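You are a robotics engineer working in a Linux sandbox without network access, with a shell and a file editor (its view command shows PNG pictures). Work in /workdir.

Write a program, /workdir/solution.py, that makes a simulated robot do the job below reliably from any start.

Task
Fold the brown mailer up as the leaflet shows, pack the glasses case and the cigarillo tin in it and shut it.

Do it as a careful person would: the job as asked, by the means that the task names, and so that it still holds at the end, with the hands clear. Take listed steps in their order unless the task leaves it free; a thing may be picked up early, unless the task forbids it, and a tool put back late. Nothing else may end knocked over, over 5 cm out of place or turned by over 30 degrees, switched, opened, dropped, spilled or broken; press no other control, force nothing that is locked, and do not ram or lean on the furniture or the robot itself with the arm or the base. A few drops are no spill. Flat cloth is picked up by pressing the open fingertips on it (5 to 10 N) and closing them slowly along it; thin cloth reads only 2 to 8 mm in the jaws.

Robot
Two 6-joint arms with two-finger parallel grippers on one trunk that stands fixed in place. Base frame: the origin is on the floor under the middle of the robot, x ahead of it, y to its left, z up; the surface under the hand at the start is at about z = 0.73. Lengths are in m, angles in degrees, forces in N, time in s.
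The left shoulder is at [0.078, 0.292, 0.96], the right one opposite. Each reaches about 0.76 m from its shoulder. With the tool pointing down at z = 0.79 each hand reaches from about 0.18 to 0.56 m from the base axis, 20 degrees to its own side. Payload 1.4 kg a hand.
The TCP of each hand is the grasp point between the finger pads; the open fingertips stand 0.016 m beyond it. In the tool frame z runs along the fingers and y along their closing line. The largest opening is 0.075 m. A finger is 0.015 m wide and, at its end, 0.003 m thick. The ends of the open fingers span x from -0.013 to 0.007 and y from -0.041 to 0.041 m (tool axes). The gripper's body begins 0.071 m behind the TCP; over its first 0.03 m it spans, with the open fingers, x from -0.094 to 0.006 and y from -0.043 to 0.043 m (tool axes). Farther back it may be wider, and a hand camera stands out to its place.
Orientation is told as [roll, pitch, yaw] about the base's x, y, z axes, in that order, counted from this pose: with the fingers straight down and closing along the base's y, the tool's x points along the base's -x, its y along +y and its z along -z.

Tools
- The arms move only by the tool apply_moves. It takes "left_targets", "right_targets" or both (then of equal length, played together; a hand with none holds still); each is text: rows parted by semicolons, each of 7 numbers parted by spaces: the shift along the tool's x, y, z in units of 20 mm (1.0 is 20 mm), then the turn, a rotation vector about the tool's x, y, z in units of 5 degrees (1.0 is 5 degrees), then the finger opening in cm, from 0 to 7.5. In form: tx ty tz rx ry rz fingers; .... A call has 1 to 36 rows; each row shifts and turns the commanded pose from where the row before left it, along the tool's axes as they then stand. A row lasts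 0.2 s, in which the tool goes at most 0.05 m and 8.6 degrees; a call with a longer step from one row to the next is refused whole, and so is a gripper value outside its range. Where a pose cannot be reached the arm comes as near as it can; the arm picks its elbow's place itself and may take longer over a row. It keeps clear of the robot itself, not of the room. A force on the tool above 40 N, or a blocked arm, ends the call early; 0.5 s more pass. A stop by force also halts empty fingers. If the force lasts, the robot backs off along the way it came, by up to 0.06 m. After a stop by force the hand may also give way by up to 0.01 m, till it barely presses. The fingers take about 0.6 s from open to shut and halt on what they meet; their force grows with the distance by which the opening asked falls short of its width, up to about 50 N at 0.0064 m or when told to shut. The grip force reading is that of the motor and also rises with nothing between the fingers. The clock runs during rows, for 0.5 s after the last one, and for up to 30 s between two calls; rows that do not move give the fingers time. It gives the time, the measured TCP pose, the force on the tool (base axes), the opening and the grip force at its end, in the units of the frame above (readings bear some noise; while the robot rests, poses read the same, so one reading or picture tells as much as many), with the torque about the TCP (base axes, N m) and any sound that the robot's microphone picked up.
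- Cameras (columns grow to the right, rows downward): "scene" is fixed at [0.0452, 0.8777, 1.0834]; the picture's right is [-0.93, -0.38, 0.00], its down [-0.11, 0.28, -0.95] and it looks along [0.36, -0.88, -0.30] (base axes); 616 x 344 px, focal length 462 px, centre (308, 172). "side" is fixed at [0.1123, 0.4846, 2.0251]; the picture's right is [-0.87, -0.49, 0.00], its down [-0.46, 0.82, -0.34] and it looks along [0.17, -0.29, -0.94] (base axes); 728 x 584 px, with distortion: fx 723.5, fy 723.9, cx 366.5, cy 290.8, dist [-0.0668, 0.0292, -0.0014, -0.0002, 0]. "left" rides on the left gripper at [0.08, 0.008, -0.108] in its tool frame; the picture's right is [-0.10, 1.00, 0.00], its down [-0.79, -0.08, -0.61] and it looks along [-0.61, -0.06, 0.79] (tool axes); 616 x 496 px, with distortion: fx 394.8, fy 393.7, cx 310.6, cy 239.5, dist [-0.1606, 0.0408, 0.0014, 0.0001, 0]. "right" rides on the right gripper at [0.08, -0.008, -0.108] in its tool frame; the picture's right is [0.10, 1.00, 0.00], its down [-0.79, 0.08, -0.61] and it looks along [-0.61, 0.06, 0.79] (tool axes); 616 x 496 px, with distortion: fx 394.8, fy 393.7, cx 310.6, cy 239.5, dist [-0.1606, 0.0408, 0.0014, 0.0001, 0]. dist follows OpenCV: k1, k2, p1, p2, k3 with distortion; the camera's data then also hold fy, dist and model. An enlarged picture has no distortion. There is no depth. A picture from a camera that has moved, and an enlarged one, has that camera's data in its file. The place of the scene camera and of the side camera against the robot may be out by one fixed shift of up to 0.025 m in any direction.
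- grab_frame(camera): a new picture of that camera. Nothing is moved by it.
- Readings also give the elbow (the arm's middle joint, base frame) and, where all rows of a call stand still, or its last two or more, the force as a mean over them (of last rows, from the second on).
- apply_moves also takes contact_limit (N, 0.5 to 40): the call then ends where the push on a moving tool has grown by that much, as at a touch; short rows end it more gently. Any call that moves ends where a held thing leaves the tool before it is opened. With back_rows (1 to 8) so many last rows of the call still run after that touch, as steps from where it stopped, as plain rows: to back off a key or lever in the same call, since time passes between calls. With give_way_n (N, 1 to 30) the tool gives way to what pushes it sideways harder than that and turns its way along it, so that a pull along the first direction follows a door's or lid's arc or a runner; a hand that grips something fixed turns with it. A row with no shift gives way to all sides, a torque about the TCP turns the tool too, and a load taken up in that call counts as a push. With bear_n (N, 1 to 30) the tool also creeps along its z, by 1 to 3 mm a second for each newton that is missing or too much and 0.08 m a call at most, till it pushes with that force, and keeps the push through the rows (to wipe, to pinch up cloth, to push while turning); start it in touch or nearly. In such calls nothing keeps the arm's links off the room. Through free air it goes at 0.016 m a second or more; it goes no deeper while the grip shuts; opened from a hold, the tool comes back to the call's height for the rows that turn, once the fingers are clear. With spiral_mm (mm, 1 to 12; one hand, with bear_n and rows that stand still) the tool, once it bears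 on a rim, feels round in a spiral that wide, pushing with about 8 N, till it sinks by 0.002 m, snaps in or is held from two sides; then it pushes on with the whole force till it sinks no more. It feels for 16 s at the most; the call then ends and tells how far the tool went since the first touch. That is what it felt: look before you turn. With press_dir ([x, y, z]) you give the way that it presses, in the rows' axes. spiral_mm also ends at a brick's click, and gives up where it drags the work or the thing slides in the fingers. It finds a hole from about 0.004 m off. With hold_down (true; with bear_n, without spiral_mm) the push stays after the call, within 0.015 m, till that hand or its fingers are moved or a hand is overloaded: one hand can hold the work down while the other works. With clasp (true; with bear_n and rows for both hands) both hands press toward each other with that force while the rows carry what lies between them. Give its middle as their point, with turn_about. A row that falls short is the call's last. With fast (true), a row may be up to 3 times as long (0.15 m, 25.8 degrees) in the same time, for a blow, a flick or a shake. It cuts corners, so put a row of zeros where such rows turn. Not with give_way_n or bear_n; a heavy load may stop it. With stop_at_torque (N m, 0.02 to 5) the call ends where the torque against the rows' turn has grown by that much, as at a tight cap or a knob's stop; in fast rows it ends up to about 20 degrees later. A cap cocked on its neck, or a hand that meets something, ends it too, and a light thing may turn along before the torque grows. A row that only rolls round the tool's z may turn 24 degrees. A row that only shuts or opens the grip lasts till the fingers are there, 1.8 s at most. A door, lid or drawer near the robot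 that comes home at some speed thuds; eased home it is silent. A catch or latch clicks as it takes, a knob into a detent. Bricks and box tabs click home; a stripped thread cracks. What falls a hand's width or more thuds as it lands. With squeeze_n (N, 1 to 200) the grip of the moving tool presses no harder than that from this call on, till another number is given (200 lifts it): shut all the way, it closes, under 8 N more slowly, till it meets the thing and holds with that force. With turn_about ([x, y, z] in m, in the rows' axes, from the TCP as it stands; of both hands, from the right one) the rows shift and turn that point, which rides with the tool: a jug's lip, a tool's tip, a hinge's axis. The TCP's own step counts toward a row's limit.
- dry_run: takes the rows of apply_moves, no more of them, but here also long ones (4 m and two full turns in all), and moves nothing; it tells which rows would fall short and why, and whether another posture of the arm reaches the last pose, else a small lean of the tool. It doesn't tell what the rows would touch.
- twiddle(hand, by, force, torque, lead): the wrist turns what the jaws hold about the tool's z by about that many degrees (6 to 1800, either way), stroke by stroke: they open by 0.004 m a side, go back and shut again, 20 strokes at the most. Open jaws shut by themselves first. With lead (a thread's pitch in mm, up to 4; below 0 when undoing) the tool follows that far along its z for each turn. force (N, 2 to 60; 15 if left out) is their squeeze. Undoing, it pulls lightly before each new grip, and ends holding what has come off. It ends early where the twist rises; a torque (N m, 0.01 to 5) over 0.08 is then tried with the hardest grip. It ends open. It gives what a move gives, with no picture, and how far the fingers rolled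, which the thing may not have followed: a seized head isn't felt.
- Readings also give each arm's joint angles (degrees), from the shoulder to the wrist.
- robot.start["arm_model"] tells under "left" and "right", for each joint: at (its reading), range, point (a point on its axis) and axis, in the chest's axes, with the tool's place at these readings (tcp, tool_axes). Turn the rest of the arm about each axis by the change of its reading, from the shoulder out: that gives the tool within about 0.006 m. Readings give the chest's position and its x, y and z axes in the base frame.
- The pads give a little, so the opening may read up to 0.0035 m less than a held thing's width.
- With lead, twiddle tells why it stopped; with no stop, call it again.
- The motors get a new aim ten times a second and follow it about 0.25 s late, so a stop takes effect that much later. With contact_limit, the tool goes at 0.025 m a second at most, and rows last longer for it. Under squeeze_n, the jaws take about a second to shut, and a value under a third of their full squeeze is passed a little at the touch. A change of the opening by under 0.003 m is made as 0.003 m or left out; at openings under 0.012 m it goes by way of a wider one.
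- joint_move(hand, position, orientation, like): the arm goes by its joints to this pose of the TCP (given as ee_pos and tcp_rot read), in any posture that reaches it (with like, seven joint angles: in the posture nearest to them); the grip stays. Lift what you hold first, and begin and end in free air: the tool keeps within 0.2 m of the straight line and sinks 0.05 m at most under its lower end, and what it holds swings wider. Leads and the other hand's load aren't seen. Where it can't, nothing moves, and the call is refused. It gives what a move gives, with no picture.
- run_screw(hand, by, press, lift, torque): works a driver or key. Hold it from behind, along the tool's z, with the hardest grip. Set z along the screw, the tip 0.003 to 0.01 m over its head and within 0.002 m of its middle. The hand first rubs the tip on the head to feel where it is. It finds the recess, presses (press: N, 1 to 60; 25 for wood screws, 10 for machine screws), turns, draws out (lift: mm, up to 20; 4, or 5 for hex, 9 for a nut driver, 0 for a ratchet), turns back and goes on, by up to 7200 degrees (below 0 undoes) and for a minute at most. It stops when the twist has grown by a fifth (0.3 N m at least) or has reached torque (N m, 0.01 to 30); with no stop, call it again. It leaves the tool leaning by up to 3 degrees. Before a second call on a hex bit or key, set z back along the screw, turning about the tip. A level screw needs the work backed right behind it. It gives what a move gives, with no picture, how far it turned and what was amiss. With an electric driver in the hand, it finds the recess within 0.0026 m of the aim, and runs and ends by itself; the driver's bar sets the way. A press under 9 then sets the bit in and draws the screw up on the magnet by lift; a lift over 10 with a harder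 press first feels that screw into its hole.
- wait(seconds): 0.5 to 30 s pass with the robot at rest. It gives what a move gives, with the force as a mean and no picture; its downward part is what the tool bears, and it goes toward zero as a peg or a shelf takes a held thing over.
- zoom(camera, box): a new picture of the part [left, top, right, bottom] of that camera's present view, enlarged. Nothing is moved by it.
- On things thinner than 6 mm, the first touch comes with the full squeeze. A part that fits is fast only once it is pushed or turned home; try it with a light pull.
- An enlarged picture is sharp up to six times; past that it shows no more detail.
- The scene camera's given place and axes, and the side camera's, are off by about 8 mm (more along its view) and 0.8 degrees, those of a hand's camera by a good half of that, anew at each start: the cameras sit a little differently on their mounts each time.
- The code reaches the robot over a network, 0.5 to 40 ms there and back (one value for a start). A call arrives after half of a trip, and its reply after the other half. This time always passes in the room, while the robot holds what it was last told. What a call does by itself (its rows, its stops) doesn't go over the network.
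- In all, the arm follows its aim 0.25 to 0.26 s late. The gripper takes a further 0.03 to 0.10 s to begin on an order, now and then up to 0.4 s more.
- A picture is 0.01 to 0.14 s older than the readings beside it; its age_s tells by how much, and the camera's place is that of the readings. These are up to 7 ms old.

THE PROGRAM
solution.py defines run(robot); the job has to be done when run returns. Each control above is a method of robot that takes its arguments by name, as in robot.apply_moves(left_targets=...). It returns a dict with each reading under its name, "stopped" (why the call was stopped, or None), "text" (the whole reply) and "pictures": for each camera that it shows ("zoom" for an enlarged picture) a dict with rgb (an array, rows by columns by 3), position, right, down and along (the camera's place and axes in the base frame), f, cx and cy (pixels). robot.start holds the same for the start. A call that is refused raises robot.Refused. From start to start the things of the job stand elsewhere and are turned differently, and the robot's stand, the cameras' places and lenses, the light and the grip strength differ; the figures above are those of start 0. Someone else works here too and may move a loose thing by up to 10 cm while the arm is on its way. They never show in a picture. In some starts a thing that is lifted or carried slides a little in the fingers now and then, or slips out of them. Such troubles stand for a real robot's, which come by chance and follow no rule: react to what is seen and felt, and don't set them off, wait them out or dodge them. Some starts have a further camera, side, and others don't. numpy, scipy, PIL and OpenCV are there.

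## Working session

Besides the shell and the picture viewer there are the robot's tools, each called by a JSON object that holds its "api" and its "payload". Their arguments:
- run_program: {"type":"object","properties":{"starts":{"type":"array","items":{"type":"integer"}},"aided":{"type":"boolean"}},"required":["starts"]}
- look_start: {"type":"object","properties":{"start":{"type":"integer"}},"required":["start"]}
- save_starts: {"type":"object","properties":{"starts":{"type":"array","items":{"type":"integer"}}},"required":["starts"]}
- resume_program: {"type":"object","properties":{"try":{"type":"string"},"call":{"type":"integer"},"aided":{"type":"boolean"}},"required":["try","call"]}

Start 0 reads:
time_s: 0.0
left_ee_pos: [0.2792, 0.1856, 1.0104]
left_tcp_rot: [0.4, -0.3, -0.7]
left_ft_force: [0.8, 0.1, -0.7]
left_torque: [0.04, -0.02, 0.02]
left_opening: 0.075
left_grasp_force: 0.0
left_joint angles: [23.9, 3.5, 0.0, 94.0, 82.4, 90.5, 23.2]
left_elbow: [0.0928, 0.2851, 1.224]
right_ee_pos: [0.2666, -0.0466, 0.9818]
right_tcp_rot: [0.0, 0.0, 0.9]
right_ft_force: [0.0, -0.8, -0.9]
right_torque: [0.01, 0.03, 0.01]
right_opening: 0.075
right_grasp_force: 0.0
right_joint angles: [45.4, 18.7, 0.0, 82.3, 78.9, 90.0, 44.5]
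right_elbow: [0.1341, -0.2252, 1.21]
chest position: [0.0, 0.0002, 0.96]
chest axes: [[1.0, 0.0, 0.0], [0.0, 1.0, 0.0], [0.0, 0.0, 1.0]]
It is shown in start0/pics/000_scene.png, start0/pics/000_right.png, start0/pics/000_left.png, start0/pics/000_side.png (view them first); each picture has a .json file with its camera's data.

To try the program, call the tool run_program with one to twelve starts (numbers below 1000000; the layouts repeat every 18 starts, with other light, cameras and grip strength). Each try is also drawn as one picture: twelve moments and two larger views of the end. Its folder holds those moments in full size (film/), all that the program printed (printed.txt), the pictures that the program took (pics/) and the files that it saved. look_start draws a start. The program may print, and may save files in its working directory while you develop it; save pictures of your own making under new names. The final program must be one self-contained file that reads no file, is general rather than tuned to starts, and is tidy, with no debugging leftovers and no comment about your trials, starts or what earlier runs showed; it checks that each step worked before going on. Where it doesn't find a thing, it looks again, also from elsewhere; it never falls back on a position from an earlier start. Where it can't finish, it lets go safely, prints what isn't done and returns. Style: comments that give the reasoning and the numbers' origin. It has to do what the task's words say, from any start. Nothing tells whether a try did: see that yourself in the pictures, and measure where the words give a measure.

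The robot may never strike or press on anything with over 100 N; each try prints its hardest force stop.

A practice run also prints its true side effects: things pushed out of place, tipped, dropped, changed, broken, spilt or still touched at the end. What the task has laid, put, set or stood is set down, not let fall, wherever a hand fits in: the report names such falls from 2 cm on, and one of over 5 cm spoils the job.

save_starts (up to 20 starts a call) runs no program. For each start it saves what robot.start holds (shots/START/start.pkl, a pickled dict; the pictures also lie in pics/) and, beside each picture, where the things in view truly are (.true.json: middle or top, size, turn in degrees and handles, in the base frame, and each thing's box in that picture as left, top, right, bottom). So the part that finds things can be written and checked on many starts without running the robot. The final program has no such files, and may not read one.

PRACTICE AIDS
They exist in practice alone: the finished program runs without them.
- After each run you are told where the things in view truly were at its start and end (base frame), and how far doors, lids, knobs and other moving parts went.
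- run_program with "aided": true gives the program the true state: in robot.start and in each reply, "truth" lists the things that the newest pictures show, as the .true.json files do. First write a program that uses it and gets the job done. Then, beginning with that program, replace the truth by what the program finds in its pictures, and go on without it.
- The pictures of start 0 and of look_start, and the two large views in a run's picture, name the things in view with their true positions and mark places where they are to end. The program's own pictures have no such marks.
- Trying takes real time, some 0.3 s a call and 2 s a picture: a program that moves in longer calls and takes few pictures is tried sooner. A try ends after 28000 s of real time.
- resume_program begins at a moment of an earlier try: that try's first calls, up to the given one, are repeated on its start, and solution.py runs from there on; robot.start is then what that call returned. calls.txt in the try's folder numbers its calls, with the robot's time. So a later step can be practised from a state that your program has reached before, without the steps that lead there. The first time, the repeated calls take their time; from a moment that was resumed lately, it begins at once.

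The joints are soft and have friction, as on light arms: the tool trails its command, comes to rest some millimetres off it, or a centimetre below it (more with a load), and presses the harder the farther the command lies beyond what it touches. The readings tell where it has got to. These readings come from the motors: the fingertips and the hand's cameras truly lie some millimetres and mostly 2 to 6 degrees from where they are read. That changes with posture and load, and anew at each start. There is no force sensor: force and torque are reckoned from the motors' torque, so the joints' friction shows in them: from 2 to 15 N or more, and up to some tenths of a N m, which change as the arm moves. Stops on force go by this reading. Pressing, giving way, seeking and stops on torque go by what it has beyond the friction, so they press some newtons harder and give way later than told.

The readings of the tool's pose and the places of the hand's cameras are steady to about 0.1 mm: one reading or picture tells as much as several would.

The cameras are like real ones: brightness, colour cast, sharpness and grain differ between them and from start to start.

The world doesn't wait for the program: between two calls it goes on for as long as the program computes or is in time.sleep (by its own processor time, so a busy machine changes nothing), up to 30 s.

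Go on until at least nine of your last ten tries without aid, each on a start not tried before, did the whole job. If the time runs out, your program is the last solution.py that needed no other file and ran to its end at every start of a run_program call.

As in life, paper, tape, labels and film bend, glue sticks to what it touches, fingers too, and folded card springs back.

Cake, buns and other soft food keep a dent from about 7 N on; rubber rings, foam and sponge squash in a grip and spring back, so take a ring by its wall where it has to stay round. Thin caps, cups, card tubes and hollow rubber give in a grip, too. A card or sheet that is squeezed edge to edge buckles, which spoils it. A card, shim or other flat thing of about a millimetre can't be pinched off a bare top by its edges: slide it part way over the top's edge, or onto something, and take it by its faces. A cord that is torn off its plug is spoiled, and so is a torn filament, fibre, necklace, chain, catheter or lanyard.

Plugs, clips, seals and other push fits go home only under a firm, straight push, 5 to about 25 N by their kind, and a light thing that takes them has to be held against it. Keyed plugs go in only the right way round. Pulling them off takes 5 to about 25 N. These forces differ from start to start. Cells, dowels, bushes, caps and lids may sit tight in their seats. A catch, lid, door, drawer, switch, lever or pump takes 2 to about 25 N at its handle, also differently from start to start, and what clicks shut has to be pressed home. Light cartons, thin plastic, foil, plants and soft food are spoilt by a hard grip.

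```bash
cd /workdir; ls -laR . | head -50; cat start0/pics/*.json; nproc; free -g; python3 -c "import cv2, scipy, numpy; print(cv2.__version__, scipy.__version__, numpy.__version__)"
```

```text
.:
total 16
drwxr-xr-x  4 agent agent 4096 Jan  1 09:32 .
drwxr-xr-x 22 root  root  4096 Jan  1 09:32 ..
drwxr-xr-x  2 agent agent 4096 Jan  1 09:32 pics
drwxr-xr-x  3 agent agent 4096 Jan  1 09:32 start0

./pics:
total 8
drwxr-xr-x 2 agent agent 4096 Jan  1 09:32 .
drwxr-xr-x 4 agent agent 4096 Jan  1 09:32 ..

./start0:
total 12
drwxr-xr-x 3 agent agent 4096 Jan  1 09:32 .
drwxr-xr-x 4 agent agent 4096 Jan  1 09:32 ..
drwxr-xr-x 2 agent agent 4096 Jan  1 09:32 pics

./start0/pics:
total 1756
drwxr-xr-x 2 agent agent   4096 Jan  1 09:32 .
drwxr-xr-x 3 agent agent   4096 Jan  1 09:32 ..
-rw-r--r-- 1 agent agent    273 Jan  1  1970 000_left.json
-rw-r--r-- 1 agent agent 403017 Jan  1  1970 000_left.png
-rw-r--r-- 1 agent agent    277 Jan  1  1970 000_right.json
-rw-r--r-- 1 agent agent 374907 Jan  1  1970 000_right.png
-rw-r--r-- 1 agent agent    199 Jan  1  1970 000_scene.json
-rw-r--r-- 1 agent agent 307926 Jan  1  1970 000_scene.png
-rw-r--r-- 1 agent agent    277 Jan  1  1970 000_side.json
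-rw-r--r-- 1 agent agent 679928 Jan  1  1970 000_side.png
{"position": [0.198, 0.1941, 1.118], "right": [0.1084, 0.9941, 0.0059], "down": [0.7836, -0.089, 0.6148], "along": [0.6118, -0.062, -0.7886], "f": 394.8, "cx": 310.6, "cy": 239.5, "fy": 393.7, "dist": [-0.1606, 0.0408, 0.0014, 0.0001, 0], "model": "radial", "age_s": 0.086}{"position": [0.1874, -0.0551, 1.0887], "right": [-0.1149, 0.9934, -0.0006], "down": [0.7858, 0.0912, 0.6118], "along": [0.6078, 0.0699, -0.791], "f": 394.8, "cx": 310.6, "cy": 239.5, "fy": 393.7, "dist": [-0.1606, 0.0408, 0.0014, 0.0001, 0], "model": "radial", "age_s": 0.087}{"position": [0.0452, 0.8777, 1.0834], "right": [-0.9252, -0.3794, 0.0], "down": [-0.1141, 0.2782, -0.9537], "along": [0.3619, -0.8824, -0.3007], "f": 461.9, "cx": 308.0, "cy": 172.0, "age_s": 0.099}{"position": [0.1123, 0.4846, 2.0251], "right": [-0.8718, -0.4899, 0.0], "down": [-0.461, 0.8204, -0.3383], "along": [0.1658, -0.2949, -0.941], "f": 723.5, "cx": 366.5, "cy": 290.8, "fy": 723.9, "dist": [-0.0668, 0.0292, -0.0014, -0.0002, 0], "model": "radial", "age_s": 0.086}2
               total        used        free      shared  buff/cache   available
Mem:               3           0           3           0           0           3
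Swap:              0           0           0
4.12.0 1.16.1 2.3.5
```

View /workdir/start0/pics/000_scene.png

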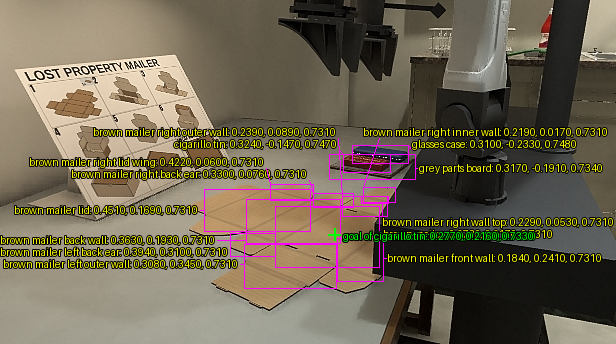

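View /workdir/start0/pics/000_right.png

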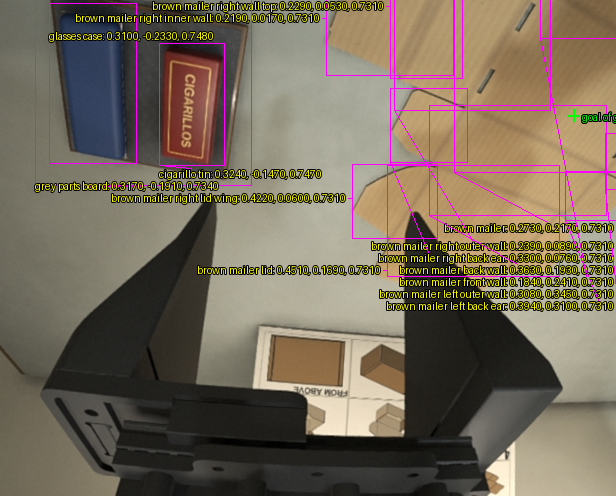

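View /workdir/start0/pics/000_left.png

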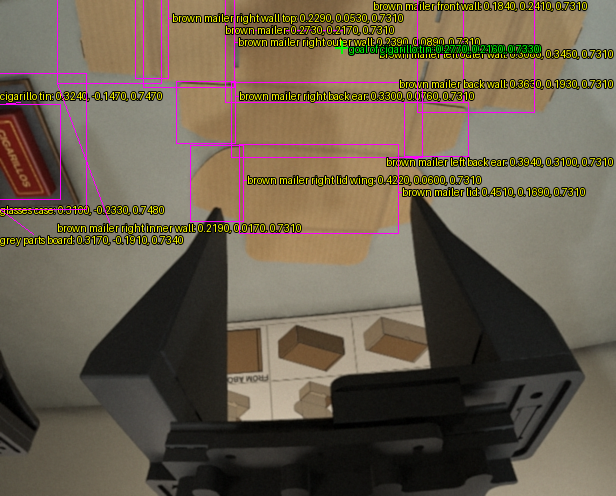

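View /workdir/start0/pics/000_side.png

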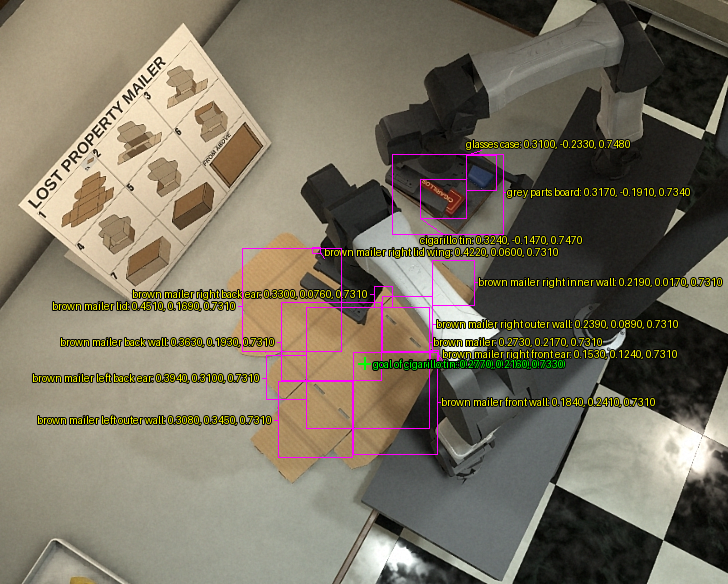

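{"api": "save_starts", "payload": {"starts": [0,1,2,3,4,5,6,7,8,9,10,11,12,13,14,15,16,17]}}

```text
shots/0: start.pkl, pics/000_scene.true.json, pics/000_right.true.json, pics/000_left.true.json, pics/000_side.true.json
shots/1: start.pkl, pics/000_scene.true.json, pics/000_right.true.json, pics/000_left.true.json, pics/000_side.true.json
shots/2: start.pkl, pics/000_scene.true.json, pics/000_right.true.json, pics/000_left.true.json, pics/000_side.true.json
shots/3: start.pkl, pics/000_scene.true.json, pics/000_right.true.json, pics/000_left.true.json, pics/000_side.true.json
shots/4: start.pkl, pics/000_scene.true.json, pics/000_right.true.json, pics/000_left.true.json, pics/000_side.true.json
shots/5: start.pkl, pics/000_scene.true.json, pics/000_right.true.json, pics/000_left.true.json, pics/000_side.true.json
shots/6: start.pkl, pics/000_scene.true.json, pics/000_right.true.json, pics/000_left.true.json, pics/000_side.true.json
shots/7: start.pkl, pics/000_scene.true.json, pics/000_right.true.json, pics/000_left.true.json, pics/000_side.true.json
shots/8: start.pkl, pics/000_scene.true.json, pics/000_right.true.json, pics/000_left.true.json, pics/000_side.true.json
shots/9: start.pkl, pics/000_scene.true.json, pics/000_right.true.json, pics/000_left.true.json, pics/000_side.true.json
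shots/10: start.pkl, pics/000_scene.true.json, pics/000_right.true.json, pics/000_left.true.json, pics/000_side.true.json
shots/11: start.pkl, pics/000_scene.true.json, pics/000_right.true.json, pics/000_left.true.json, pics/000_side.true.json
shots/12: start.pkl, pics/000_scene.true.json, pics/000_right.true.json, pics/000_left.true.json, pics/000_side.true.json
shots/13: start.pkl, pics/000_scene.true.json, pics/000_right.true.json, pics/000_left.true.json, pics/000_side.true.json
shots/14: start.pkl, pics/000_scene.true.json, pics/000_right.true.json, pics/000_left.true.json, pics/000_side.true.json
shots/15: start.pkl, pics/000_scene.true.json, pics/000_right.true.json, pics/000_left.true.json, pics/000_side.true.json
shots/16: start.pkl, pics/000_scene.true.json, pics/000_right.true.json, pics/000_left.true.json, pics/000_side.true.json
shots/17: start.pkl, pics/000_scene.true.json, pics/000_right.true.json, pics/000_left.true.json, pics/000_side.true.json
```

```bash
cd /workdir; ls -R shots | head -40; cat shots/0/pics/*side*.true.json
```

```text
shots:
0
1
10
11
12
13
14
15
16
17
2
3
4
5
6
7
8
9

shots/0:
pics
start.pkl

shots/0/pics:
000_left.json
000_left.png
000_left.true.json
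000_right.json
000_right.png
000_right.true.json
000_scene.json
000_scene.png
000_scene.true.json
000_side.json
000_side.png
000_side.true.json

shots/1:
pics
{"time_s": 0.0, "things": [{"name": "brown mailer", "centre": [0.273, 0.217, 0.731], "size": [0.196, 0.118, 0.003], "yaw": -105.0, "tilt": 0, "foot_top_z": [0.73, 0.733], "box": [306, 307, 429, 428]}, {"name": "glasses case", "centre": [0.31, -0.233, 0.748], "size": [0.135, 0.052, 0.021], "yaw": -9.0, "tilt": 0, "foot_top_z": [0.738, 0.759], "box": [466, 155, 496, 190]}, {"name": "brown mailer inside", "top": [0.277, 0.216, 0.733], "size": [0.152, 0.091], "yaw": -105.0}, {"name": "cigarillo tin", "centre": [0.324, -0.147, 0.747], "size": [0.105, 0.048, 0.018], "yaw": -9.0, "tilt": 0, "foot_top_z": [0.738, 0.756], "box": [420, 179, 466, 218]}, {"name": "brown mailer right inner wall", "centre": [0.219, 0.017, 0.731], "handles": [[0.213, -0.007, 0.731]], "moves": "turns", "axis": [-0.97, 0.26, 0.0], "pivot": [0.228, 0.05, 0.731], "now": 0.0, "shut_open": [90.0, 0.0], "box": [432, 260, 474, 305]}, {"name": "brown mailer right wall top", "centre": [0.229, 0.053, 0.731], "moves": "turns", "axis": [-0.97, 0.26, 0.0], "pivot": [0.23, 0.056, 0.731], "now": 0.0, "shut_open": [90.0, 0.0]}, {"name": "brown mailer right outer wall", "centre": [0.239, 0.089, 0.731], "moves": "turns", "axis": [-0.97, 0.26, 0.0], "pivot": [0.248, 0.122, 0.731], "now": -0.0, "shut_open": [90.0, 0.0], "box": [382, 296, 432, 351]}, {"name": "brown mailer right back ear", "centre": [0.33, 0.076, 0.731], "handles": [[0.321, 0.057, 0.731]], "moves": "turns", "axis": [-0.97, 0.26, 0.0], "pivot": [0.339, 0.101, 0.731], "now": 0.0, "shut_open": [90.0, 0.0], "box": [374, 286, 392, 307]}, {"name": "brown mailer back wall", "centre": [0.363, 0.193, 0.731], "moves":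 "turns", "axis": [-0.26, -0.97, 0.0], "pivot": [0.33, 0.201, 0.731], "now": -0.0, "shut_open": [90.0, 0.0], "box": [281, 302, 381, 380]}, {"name": "grey parts board", "centre": [0.317, -0.191, 0.734], "size": [0.16, 0.17, 0.008], "yaw": -9.0, "tilt": 0, "foot_top_z": [0.73, 0.738], "box": [392, 154, 503, 234]}, {"name": "brown mailer front wall", "centre": [0.184, 0.241, 0.731], "moves": "turns", "axis": [0.26, 0.97, 0.0], "pivot": [0.216, 0.232, 0.731], "now": 0.0, "shut_open": [90.0, 0.0], "box": [353, 352, 437, 454]}, {"name": "brown mailer right lid wing", "centre": [0.422, 0.06, 0.731], "handles": [[0.427, 0.032, 0.731]], "moves": "turns", "axis": [-0.97, 0.26, 0.0], "pivot": [0.427, 0.085, 0.731], "now": 0.0, "shut_open": [90.0, 0.0], "box": [312, 247, 320, 253]}, {"name": "brown mailer right front ear", "centre": [0.153, 0.124, 0.731], "handles": [[0.152, 0.103, 0.731]], "moves": "turns", "axis": [-0.97, 0.26, 0.0], "pivot": [0.158, 0.15, 0.731], "now": -0.0, "shut_open": [90.0, 0.0], "box": [430, 350, 438, 361]}, {"name": "brown mailer left outer wall", "centre": [0.308, 0.345, 0.731], "moves": "turns", "axis": [0.97, -0.26, 0.0], "pivot": [0.299, 0.312, 0.731], "now": -0.0, "shut_open": [90.0, 0.0], "box": [278, 381, 352, 457]}, {"name": "brown mailer left back ear", "centre": [0.394, 0.31, 0.731], "handles": [[0.395, 0.331, 0.731]], "moves": "turns", "axis": [0.97, -0.26, 0.0], "pivot": [0.389, 0.284, 0.731], "now": 0.0, "shut_open": [90.0, 0.0], "box": [266, 355, 306, 399]}, {"name": "brown mailer lid", "centre": [0.451, 0.169, 0.731], "moves": "turns", "axis": [-0.26, -0.97, 0.0], "pivot": [0.396, 0.184, 0.731], "now": -0.0, "shut_open": [90.0, 0.0], "box": [242, 248, 341, 351]}]}
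```

```bash
cd /workdir; cat > tr.py <<'E'
import json,glob,pickle
for s in range(18):
    th={}
    for f in glob.glob(f'shots/{s}/pics/*.true.json'):
        for t in json.load(open(f))['things']:
            th[t['name']]=t
    print(s,len(th))
    for n,t in th.items():
        if 'size' in t: print('   ',n,t.get('centre',t.get('top')),t['size'],t['yaw'])
E
python3 tr.py; python3 -c "
import pickle
d=pickle.load(open('shots/0/start.pkl','rb'))
for k,v in d.items():
    if k!='pictures': print(k,v)
print(d['pictures']['left'].keys())
"
```

```text
0 16
    brown mailer [0.273, 0.217, 0.731] [0.196, 0.118, 0.003] -105.0
    glasses case [0.31, -0.233, 0.748] [0.135, 0.052, 0.021] -9.0
    brown mailer inside [0.277, 0.216, 0.733] [0.152, 0.091] -105.0
    cigarillo tin [0.324, -0.147, 0.747] [0.105, 0.048, 0.018] -9.0
    grey parts board [0.317, -0.191, 0.734] [0.16, 0.17, 0.008] -9.0
1 16
    brown mailer [0.31, 0.297, 0.731] [0.196, 0.118, 0.003] -62.0
    glasses case [0.345, -0.119, 0.748] [0.135, 0.052, 0.021] 66.0
    brown mailer inside [0.313, 0.299, 0.733] [0.152, 0.091] -62.0
    cigarillo tin [0.265, -0.083, 0.747] [0.105, 0.048, 0.018] 66.0
    grey parts board [0.306, -0.101, 0.734] [0.16, 0.17, 0.008] 66.0
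2 16
    brown mailer [0.346, 0.14, 0.731] [0.196, 0.118, 0.003] -106.0
    glasses case [0.405, -0.208, 0.748] [0.135, 0.052, 0.021] -117.0
    brown mailer inside [0.35, 0.138, 0.733] [0.152, 0.091] -106.0
    cigarillo tin [0.483, -0.248, 0.747] [0.105, 0.048, 0.018] -117.0
3 11
    brown mailer [0.435, 0.188, 0.731] [0.196, 0.118, 0.003] -98.0
    glasses case [0.507, -0.205, 0.748] [0.135, 0.052, 0.021] 166.0
    brown mailer inside [0.439, 0.188, 0.733] [0.152, 0.091] -98.0
    cigarillo tin [0.485, -0.29, 0.747] [0.105, 0.048, 0.018] 166.0
    grey parts board [0.496, -0.247, 0.734] [0.16, 0.17, 0.008] 166.0
4 16
    brown mailer [0.401, 0.142, 0.731] [0.196, 0.118, 0.003] -122.0
    glasses case [0.486, -0.202, 0.748] [0.135, 0.052, 0.021] 176.0
    brown mailer inside [0.405, 0.14, 0.733] [0.152, 0.091] -122.0
    cigarillo tin [0.479, -0.29, 0.747] [0.105, 0.048, 0.018] 176.0
5 16
    brown mailer [0.439, 0.089, 0.731] [0.196, 0.118, 0.003] -53.0
    glasses case [0.565, -0.232, 0.748] [0.135, 0.052, 0.021] 145.0
    brown mailer inside [0.442, 0.091, 0.733] [0.152, 0.091] -53.0
    cigarillo tin [0.514, -0.304, 0.747] [0.105, 0.048, 0.018] 145.0
6 16
    brown mailer [0.341, 0.135, 0.731] [0.196, 0.118, 0.003] -54.0
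    glasses case [0.458, -0.284, 0.748] [0.135, 0.052, 0.021] 150.0
    brown mailer inside [0.344, 0.137, 0.733] [0.152, 0.091] -54.0
    cigarillo tin [0.413, -0.36, 0.747] [0.105, 0.048, 0.018] 150.0
7 16
    brown mailer [0.35, 0.141, 0.731] [0.196, 0.118, 0.003] -114.0
    glasses case [0.42, -0.219, 0.748] [0.135, 0.052, 0.021] -93.0
    brown mailer inside [0.354, 0.139, 0.733] [0.152, 0.091] -114.0
    cigarillo tin [0.508, -0.224, 0.747] [0.105, 0.048, 0.018] -93.0
8 16
    brown mailer [0.428, 0.015, 0.731] [0.196, 0.118, 0.003] -116.0
    glasses case [0.537, -0.331, 0.748] [0.135, 0.052, 0.021] 76.0
    brown mailer inside [0.431, 0.013, 0.733] [0.152, 0.091] -116.0
    cigarillo tin [0.452, -0.31, 0.747] [0.105, 0.048, 0.018] 76.0
    grey parts board [0.496, -0.321, 0.734] [0.16, 0.17, 0.008] 76.0
9 16
    brown mailer [0.404, 0.283, 0.731] [0.196, 0.118, 0.003] -102.0
    glasses case [0.397, -0.123, 0.748] [0.135, 0.052, 0.021] -107.0
    brown mailer inside [0.408, 0.282, 0.733] [0.152, 0.091] -102.0
    cigarillo tin [0.481, -0.149, 0.747] [0.105, 0.048, 0.018] -107.0
10 16
    brown mailer [0.325, 0.233, 0.731] [0.196, 0.118, 0.003] -101.0
    glasses case [0.433, -0.188, 0.748] [0.135, 0.052, 0.021] -106.0
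    brown mailer inside [0.329, 0.232, 0.733] [0.152, 0.091] -101.0
    cigarillo tin [0.518, -0.212, 0.747] [0.105, 0.048, 0.018] -106.0
11 16
    brown mailer [0.306, 0.027, 0.731] [0.196, 0.118, 0.003] -104.0
    glasses case [0.404, -0.417, 0.748] [0.135, 0.052, 0.021] -29.0
    brown mailer inside [0.31, 0.026, 0.733] [0.152, 0.091] -104.0
    cigarillo tin [0.446, -0.34, 0.747] [0.105, 0.048, 0.018] -29.0
    grey parts board [0.424, -0.38, 0.734] [0.16, 0.17, 0.008] -29.0
12 15
    brown mailer [0.449, 0.151, 0.731] [0.196, 0.118, 0.003] -64.0
    glasses case [0.588, -0.322, 0.748] [0.135, 0.052, 0.021] 140.0
    brown mailer inside [0.453, 0.152, 0.733] [0.152, 0.091] -64.0
    cigarillo tin [0.532, -0.39, 0.747] [0.105, 0.048, 0.018] 140.0
    white linen tub [0.6, 0.695, 0.745] [0.22, 0.16, 0.03] -90.0
13 16
    brown mailer [0.368, 0.252, 0.731] [0.196, 0.118, 0.003] -46.0
    glasses case [0.464, -0.255, 0.748] [0.135, 0.052, 0.021] 45.0
    brown mailer inside [0.37, 0.255, 0.733] [0.152, 0.091] -46.0
    cigarillo tin [0.402, -0.193, 0.747] [0.105, 0.048, 0.018] 45.0
    grey parts board [0.434, -0.225, 0.734] [0.16, 0.17, 0.008] 45.0
14 16
    brown mailer [0.443, 0.123, 0.731] [0.196, 0.118, 0.003] -68.0
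    glasses case [0.541, -0.22, 0.748] [0.135, 0.052, 0.021] 153.0
    brown mailer inside [0.447, 0.125, 0.733] [0.152, 0.091] -68.0
    cigarillo tin [0.501, -0.298, 0.747] [0.105, 0.048, 0.018] 153.0
15 16
    brown mailer [0.382, 0.171, 0.731] [0.196, 0.118, 0.003] -53.0
    glasses case [0.514, -0.192, 0.748] [0.135, 0.052, 0.021] 47.0
    brown mailer inside [0.385, 0.174, 0.733] [0.152, 0.091] -53.0
    cigarillo tin [0.449, -0.133, 0.747] [0.105, 0.048, 0.018] 47.0
16 11
    brown mailer [0.479, 0.155, 0.731] [0.196, 0.118, 0.003] -79.0
    glasses case [0.584, -0.177, 0.748] [0.135, 0.052, 0.021] 116.0
    brown mailer inside [0.483, 0.156, 0.733] [0.152, 0.091] -79.0
    cigarillo tin [0.505, -0.216, 0.747] [0.105, 0.048, 0.018] 116.0
    grey parts board [0.545, -0.197, 0.734] [0.16, 0.17, 0.008] 116.0
17 16
    brown mailer [0.463, 0.17, 0.731] [0.196, 0.118, 0.003] -124.0
    glasses case [0.438, -0.151, 0.748] [0.135, 0.052, 0.021] -149.0
    brown mailer inside [0.466, 0.168, 0.733] [0.152, 0.091] -124.0
    cigarillo tin [0.483, -0.226, 0.747] [0.105, 0.048, 0.018] -149.0
stopped None
text time_s: 0.0
left_ee_pos: [0.2792, 0.1856, 1.0104]
left_tcp_rot: [0.4, -0.3, -0.7]
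left_ft_force: [0.8, 0.1, -0.7]
left_torque: [0.04, -0.02, 0.02]
left_opening: 0.075
left_grasp_force: 0.0
left_joint angles: [23.9, 3.5, 0.0, 94.0, 82.4, 90.5, 23.2]
left_elbow: [0.0928, 0.2851, 1.224]
right_ee_pos: [0.2666, -0.0466, 0.9818]
right_tcp_rot: [0.0, 0.0, 0.9]
right_ft_force: [0.0, -0.8, -0.9]
right_torque: [0.01, 0.03, 0.01]
right_opening: 0.075
right_grasp_force: 0.0
right_joint angles: [45.4, 18.7, 0.0, 82.3, 78.9, 90.0, 44.5]
right_elbow: [0.1341, -0.2252, 1.21]
chest position: [0.0, 0.0002, 0.96]
chest axes: [[1.0, 0.0, 0.0], [0.0, 1.0, 0.0], [0.0, 0.0, 1.0]]
time_s 0.0
left_ee_pos [0.2792, 0.1856, 1.0104]
left_tcp_rot [0.4, -0.3, -0.7]
left_ft_force [0.8, 0.1, -0.7]
left_torque [0.04, -0.02, 0.02]
left_opening 0.075
left_grasp_force 0.0
left_joint angles [23.9, 3.5, 0.0, 94.0, 82.4, 90.5, 23.2]
left_elbow [0.0928, 0.2851, 1.224]
right_ee_pos [0.2666, -0.0466, 0.9818]
right_tcp_rot [0.0, 0.0, 0.9]
right_ft_force [0.0, -0.8, -0.9]
right_torque [0.01, 0.03, 0.01]
right_opening 0.075
right_grasp_force 0.0
right_joint angles [45.4, 18.7, 0.0, 82.3, 78.9, 90.0, 44.5]
right_elbow [0.1341, -0.2252, 1.21]
chest position [0.0, 0.0002, 0.96]
chest axes [[1.0, 0.0, 0.0], [0.0, 1.0, 0.0], [0.0, 0.0, 1.0]]
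arm_model {'left': {'at': [23.88, 3.46, 0.01, 94.02, 82.39, 90.45, 23.21], 'range': [[-148.0, 173.0], [-88.0, 118.0], [0.0, 0.0], [2.0, 175.0], [-88.0, 88.0], [2.0, 178.0], [-118.0, 118.0]], 'point': [[0.06, 0.3, -0.0409], [0.0783, 0.2919, 0.0], [0.0783, 0.2919, 0.0], [0.0929, 0.2854, 0.2635], [0.3221, 0.1839, 0.2911], [0.3584, 0.1679, 0.2172], [0.3225, 0.1841, 0.1818]], 'axis': [[0.0, 0.0, -1.0], [0.4048, 0.9144, 0.0], [0.0, 0.0, 0.0], [0.4048, 0.9144, 0.0], [0.4048, 0.9144, 0.0], [0.9144, -0.4048, 0.0023], [-0.0053, -0.0063, 1.0]], 'slides': [False, False, False, False, False, False, False], 'tcp': [0.2792, 0.1855, 0.0506], 'tool_axes': [[-0.9999, 0.0117, -0.0053], [0.0116, 0.9999, 0.0063], [0.0053, 0.0063, -1.0]]}, 'right': {'at': [45.4, 18.74, 0.0, 82.31, 78.92, 90.02, 44.45], 'range': [[-148.0, 173.0], [-88.0, 118.0], [0.0, 0.0], [2.0, 175.0], [-88.0, 88.0], [2.0, 178.0], [-118.0, 118.0]], 'point': [[0.06, -0.3, -0.0409], [0.074, -0.2857, 0.0], [0.074, -0.2857, 0.0], [0.1336, -0.2253, 0.25], [0.3105, -0.0459, 0.2619], [0.3383, -0.0178, 0.1879], [0.3106, -0.0459, 0.1526]], 'axis': [[0.0, 0.0, 1.0], [-0.7121, 0.7021, 0.0], [0.0, 0.0, 0.0], [-0.7121, 0.7021, 0.0], [-0.7121, 0.7021, 0.0], [-0.7021, -0.7121, -0.0005], [0.0006, 0.0002, -1.0]], 'slides': [False, False, False, False, False, False, False], 'tcp': [0.2666, -0.0466, 0.0216], 'tool_axes': [[-0.9999, -0.0165, -0.0006], [-0.0165, 0.9999, 0.0001], [0.0006, 0.0002, -1.0]]}}
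dict_keys(['position', 'right', 'down', 'along', 'f', 'cx', 'cy', 'fy', 'dist', 'model', 'age_s', 'rgb'])
```

```bash
cd /workdir; python3 -c "
import cv2,numpy as np
for cam,sz in (('scene',(616,344)),('side',(546,438))):
  ims=[]
  for s in range(18):
    im=cv2.imread(f'shots/{s}/pics/000_{cam}.png')
    im=cv2.resize(im,sz); cv2.putText(im,str(s),(5,25),0,1,(0,0,255),2); ims.append(im)
  for k in range(2):
    cv2.imwrite(f'pics/all_{cam}{k}.png',np.vstack([np.hstack(ims[k*9+i*3:k*9+i*3+3]) for i in range(3)]))
"
```

```text
(no output)
```

View /workdir/pics/all_scene0.png

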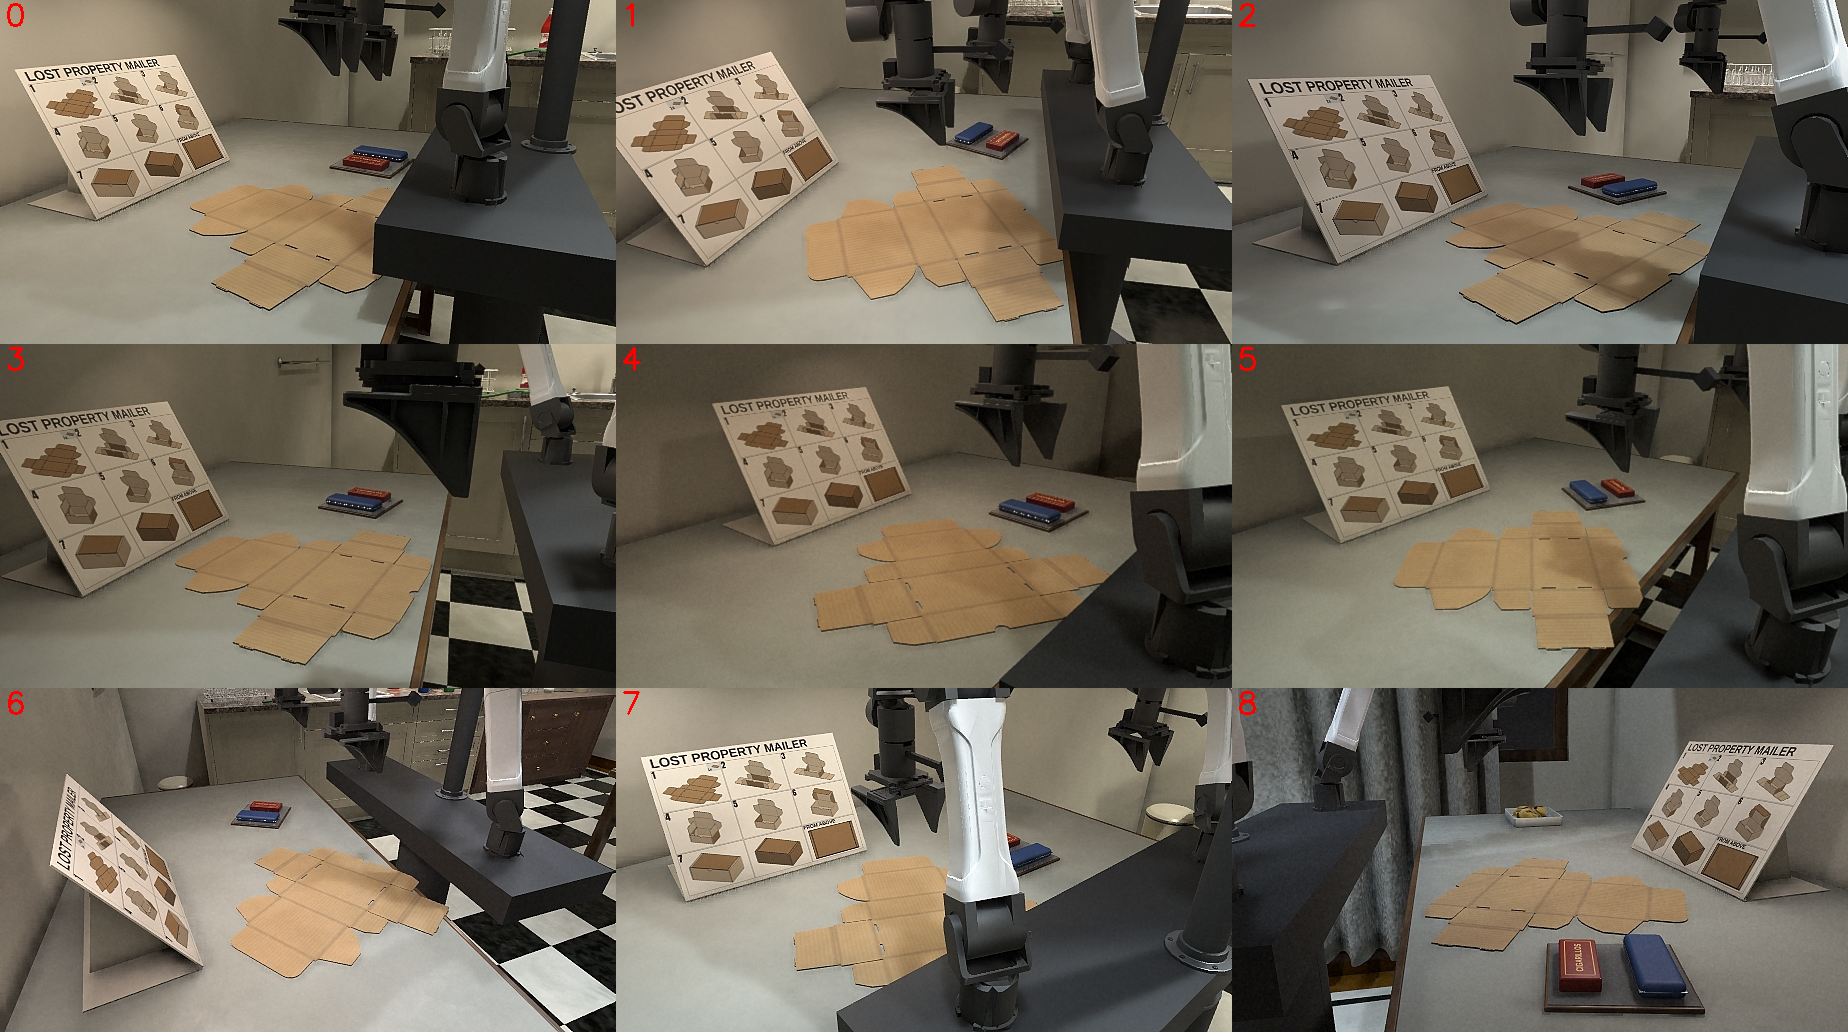

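View /workdir/pics/all_side0.png

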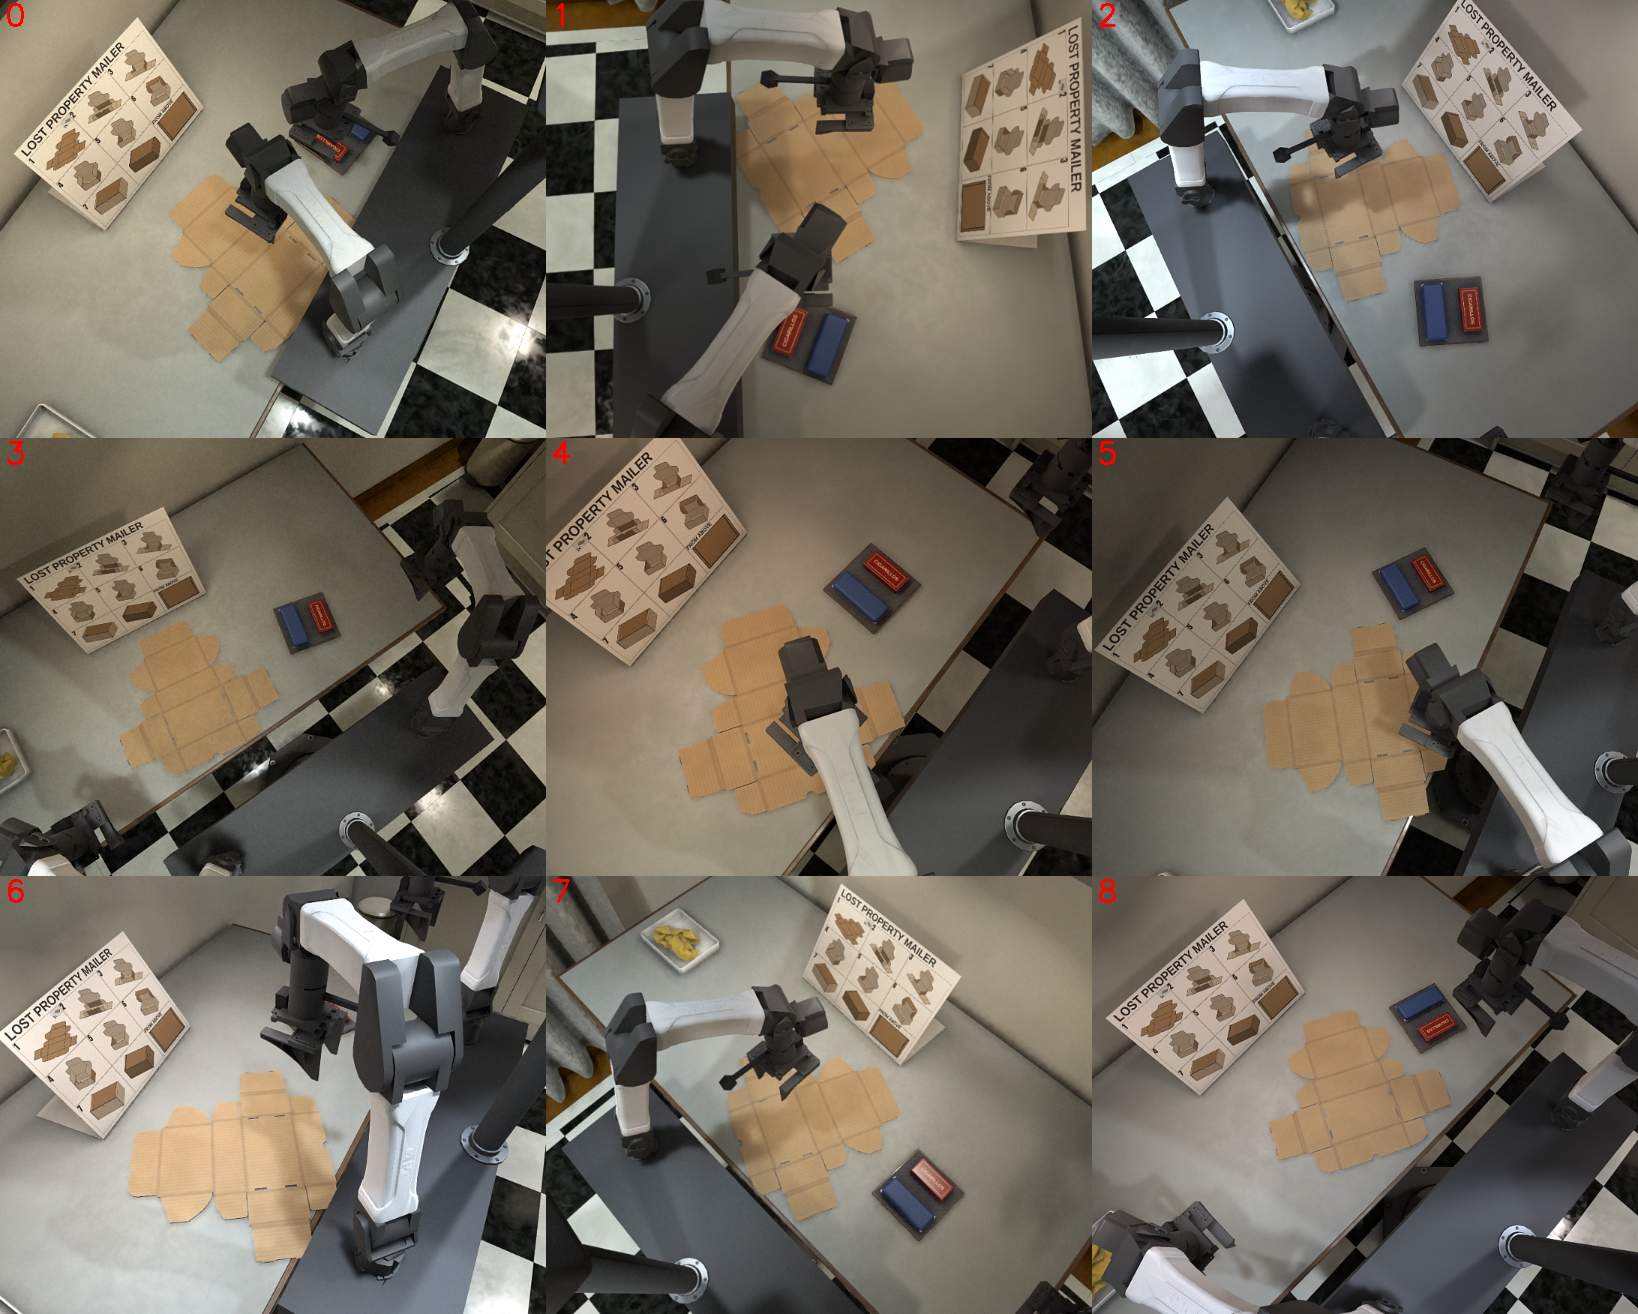

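View /workdir/pics/all_side1.png

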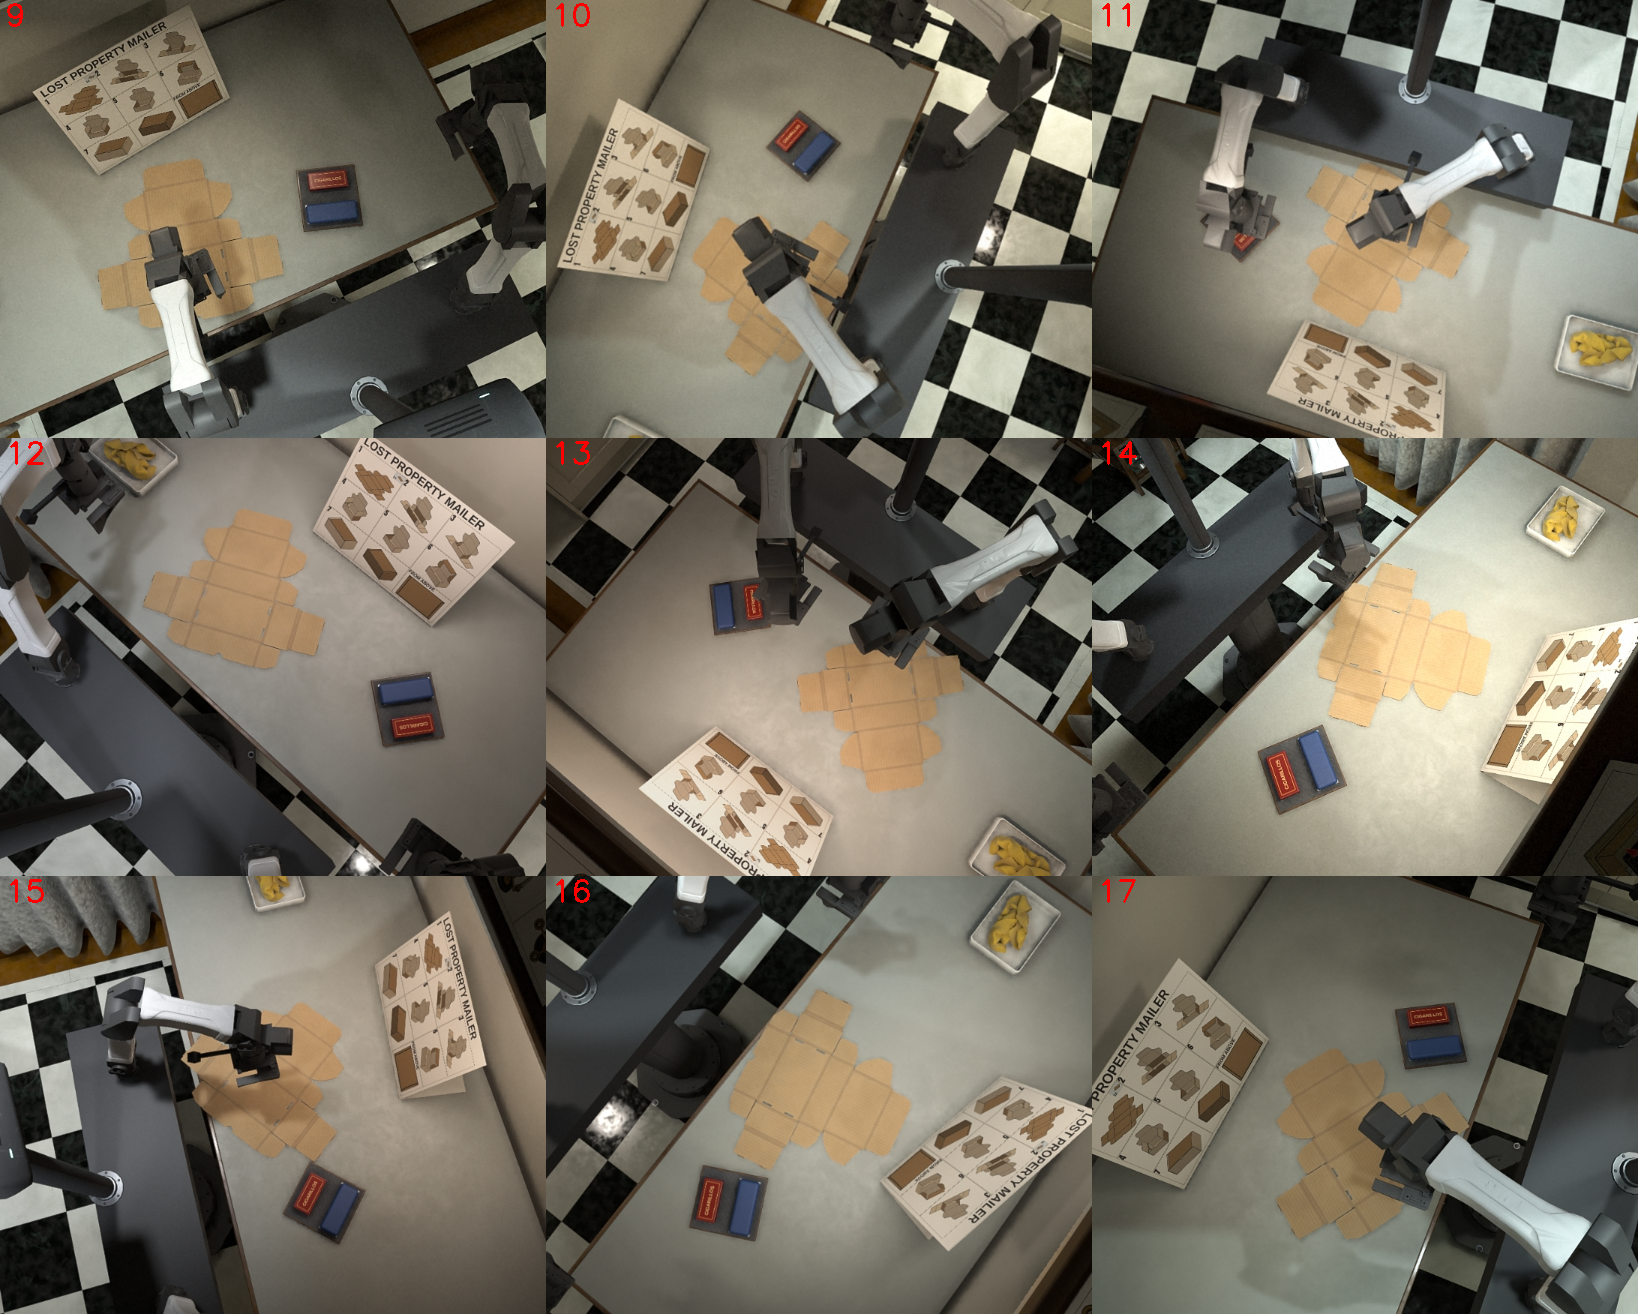

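```bash
cd /workdir; cat > solution.py <<'E'
import json
def run(robot):
    print([m for m in dir(robot) if not m.startswith('_')])
    for t in robot.start['truth']: print(t)
    for box in ([20,60,110,130],[80,50,170,120],[130,45,220,115],[40,110,130,180],[95,100,185,170],[140,90,230,160],[50,150,140,220],[110,140,200,210],[160,125,250,195]):
        r=robot.zoom(camera='scene',box=box)
    print(r['text'])
    r=robot.zoom(camera='side',box=[160,240,380,460])
    r=robot.zoom(camera='side',box=[0,80,290,320])
    print({k:v for k,v in r['pictures']['zoom'].items() if k!='rgb'})
E

```

```text
(no output)
```

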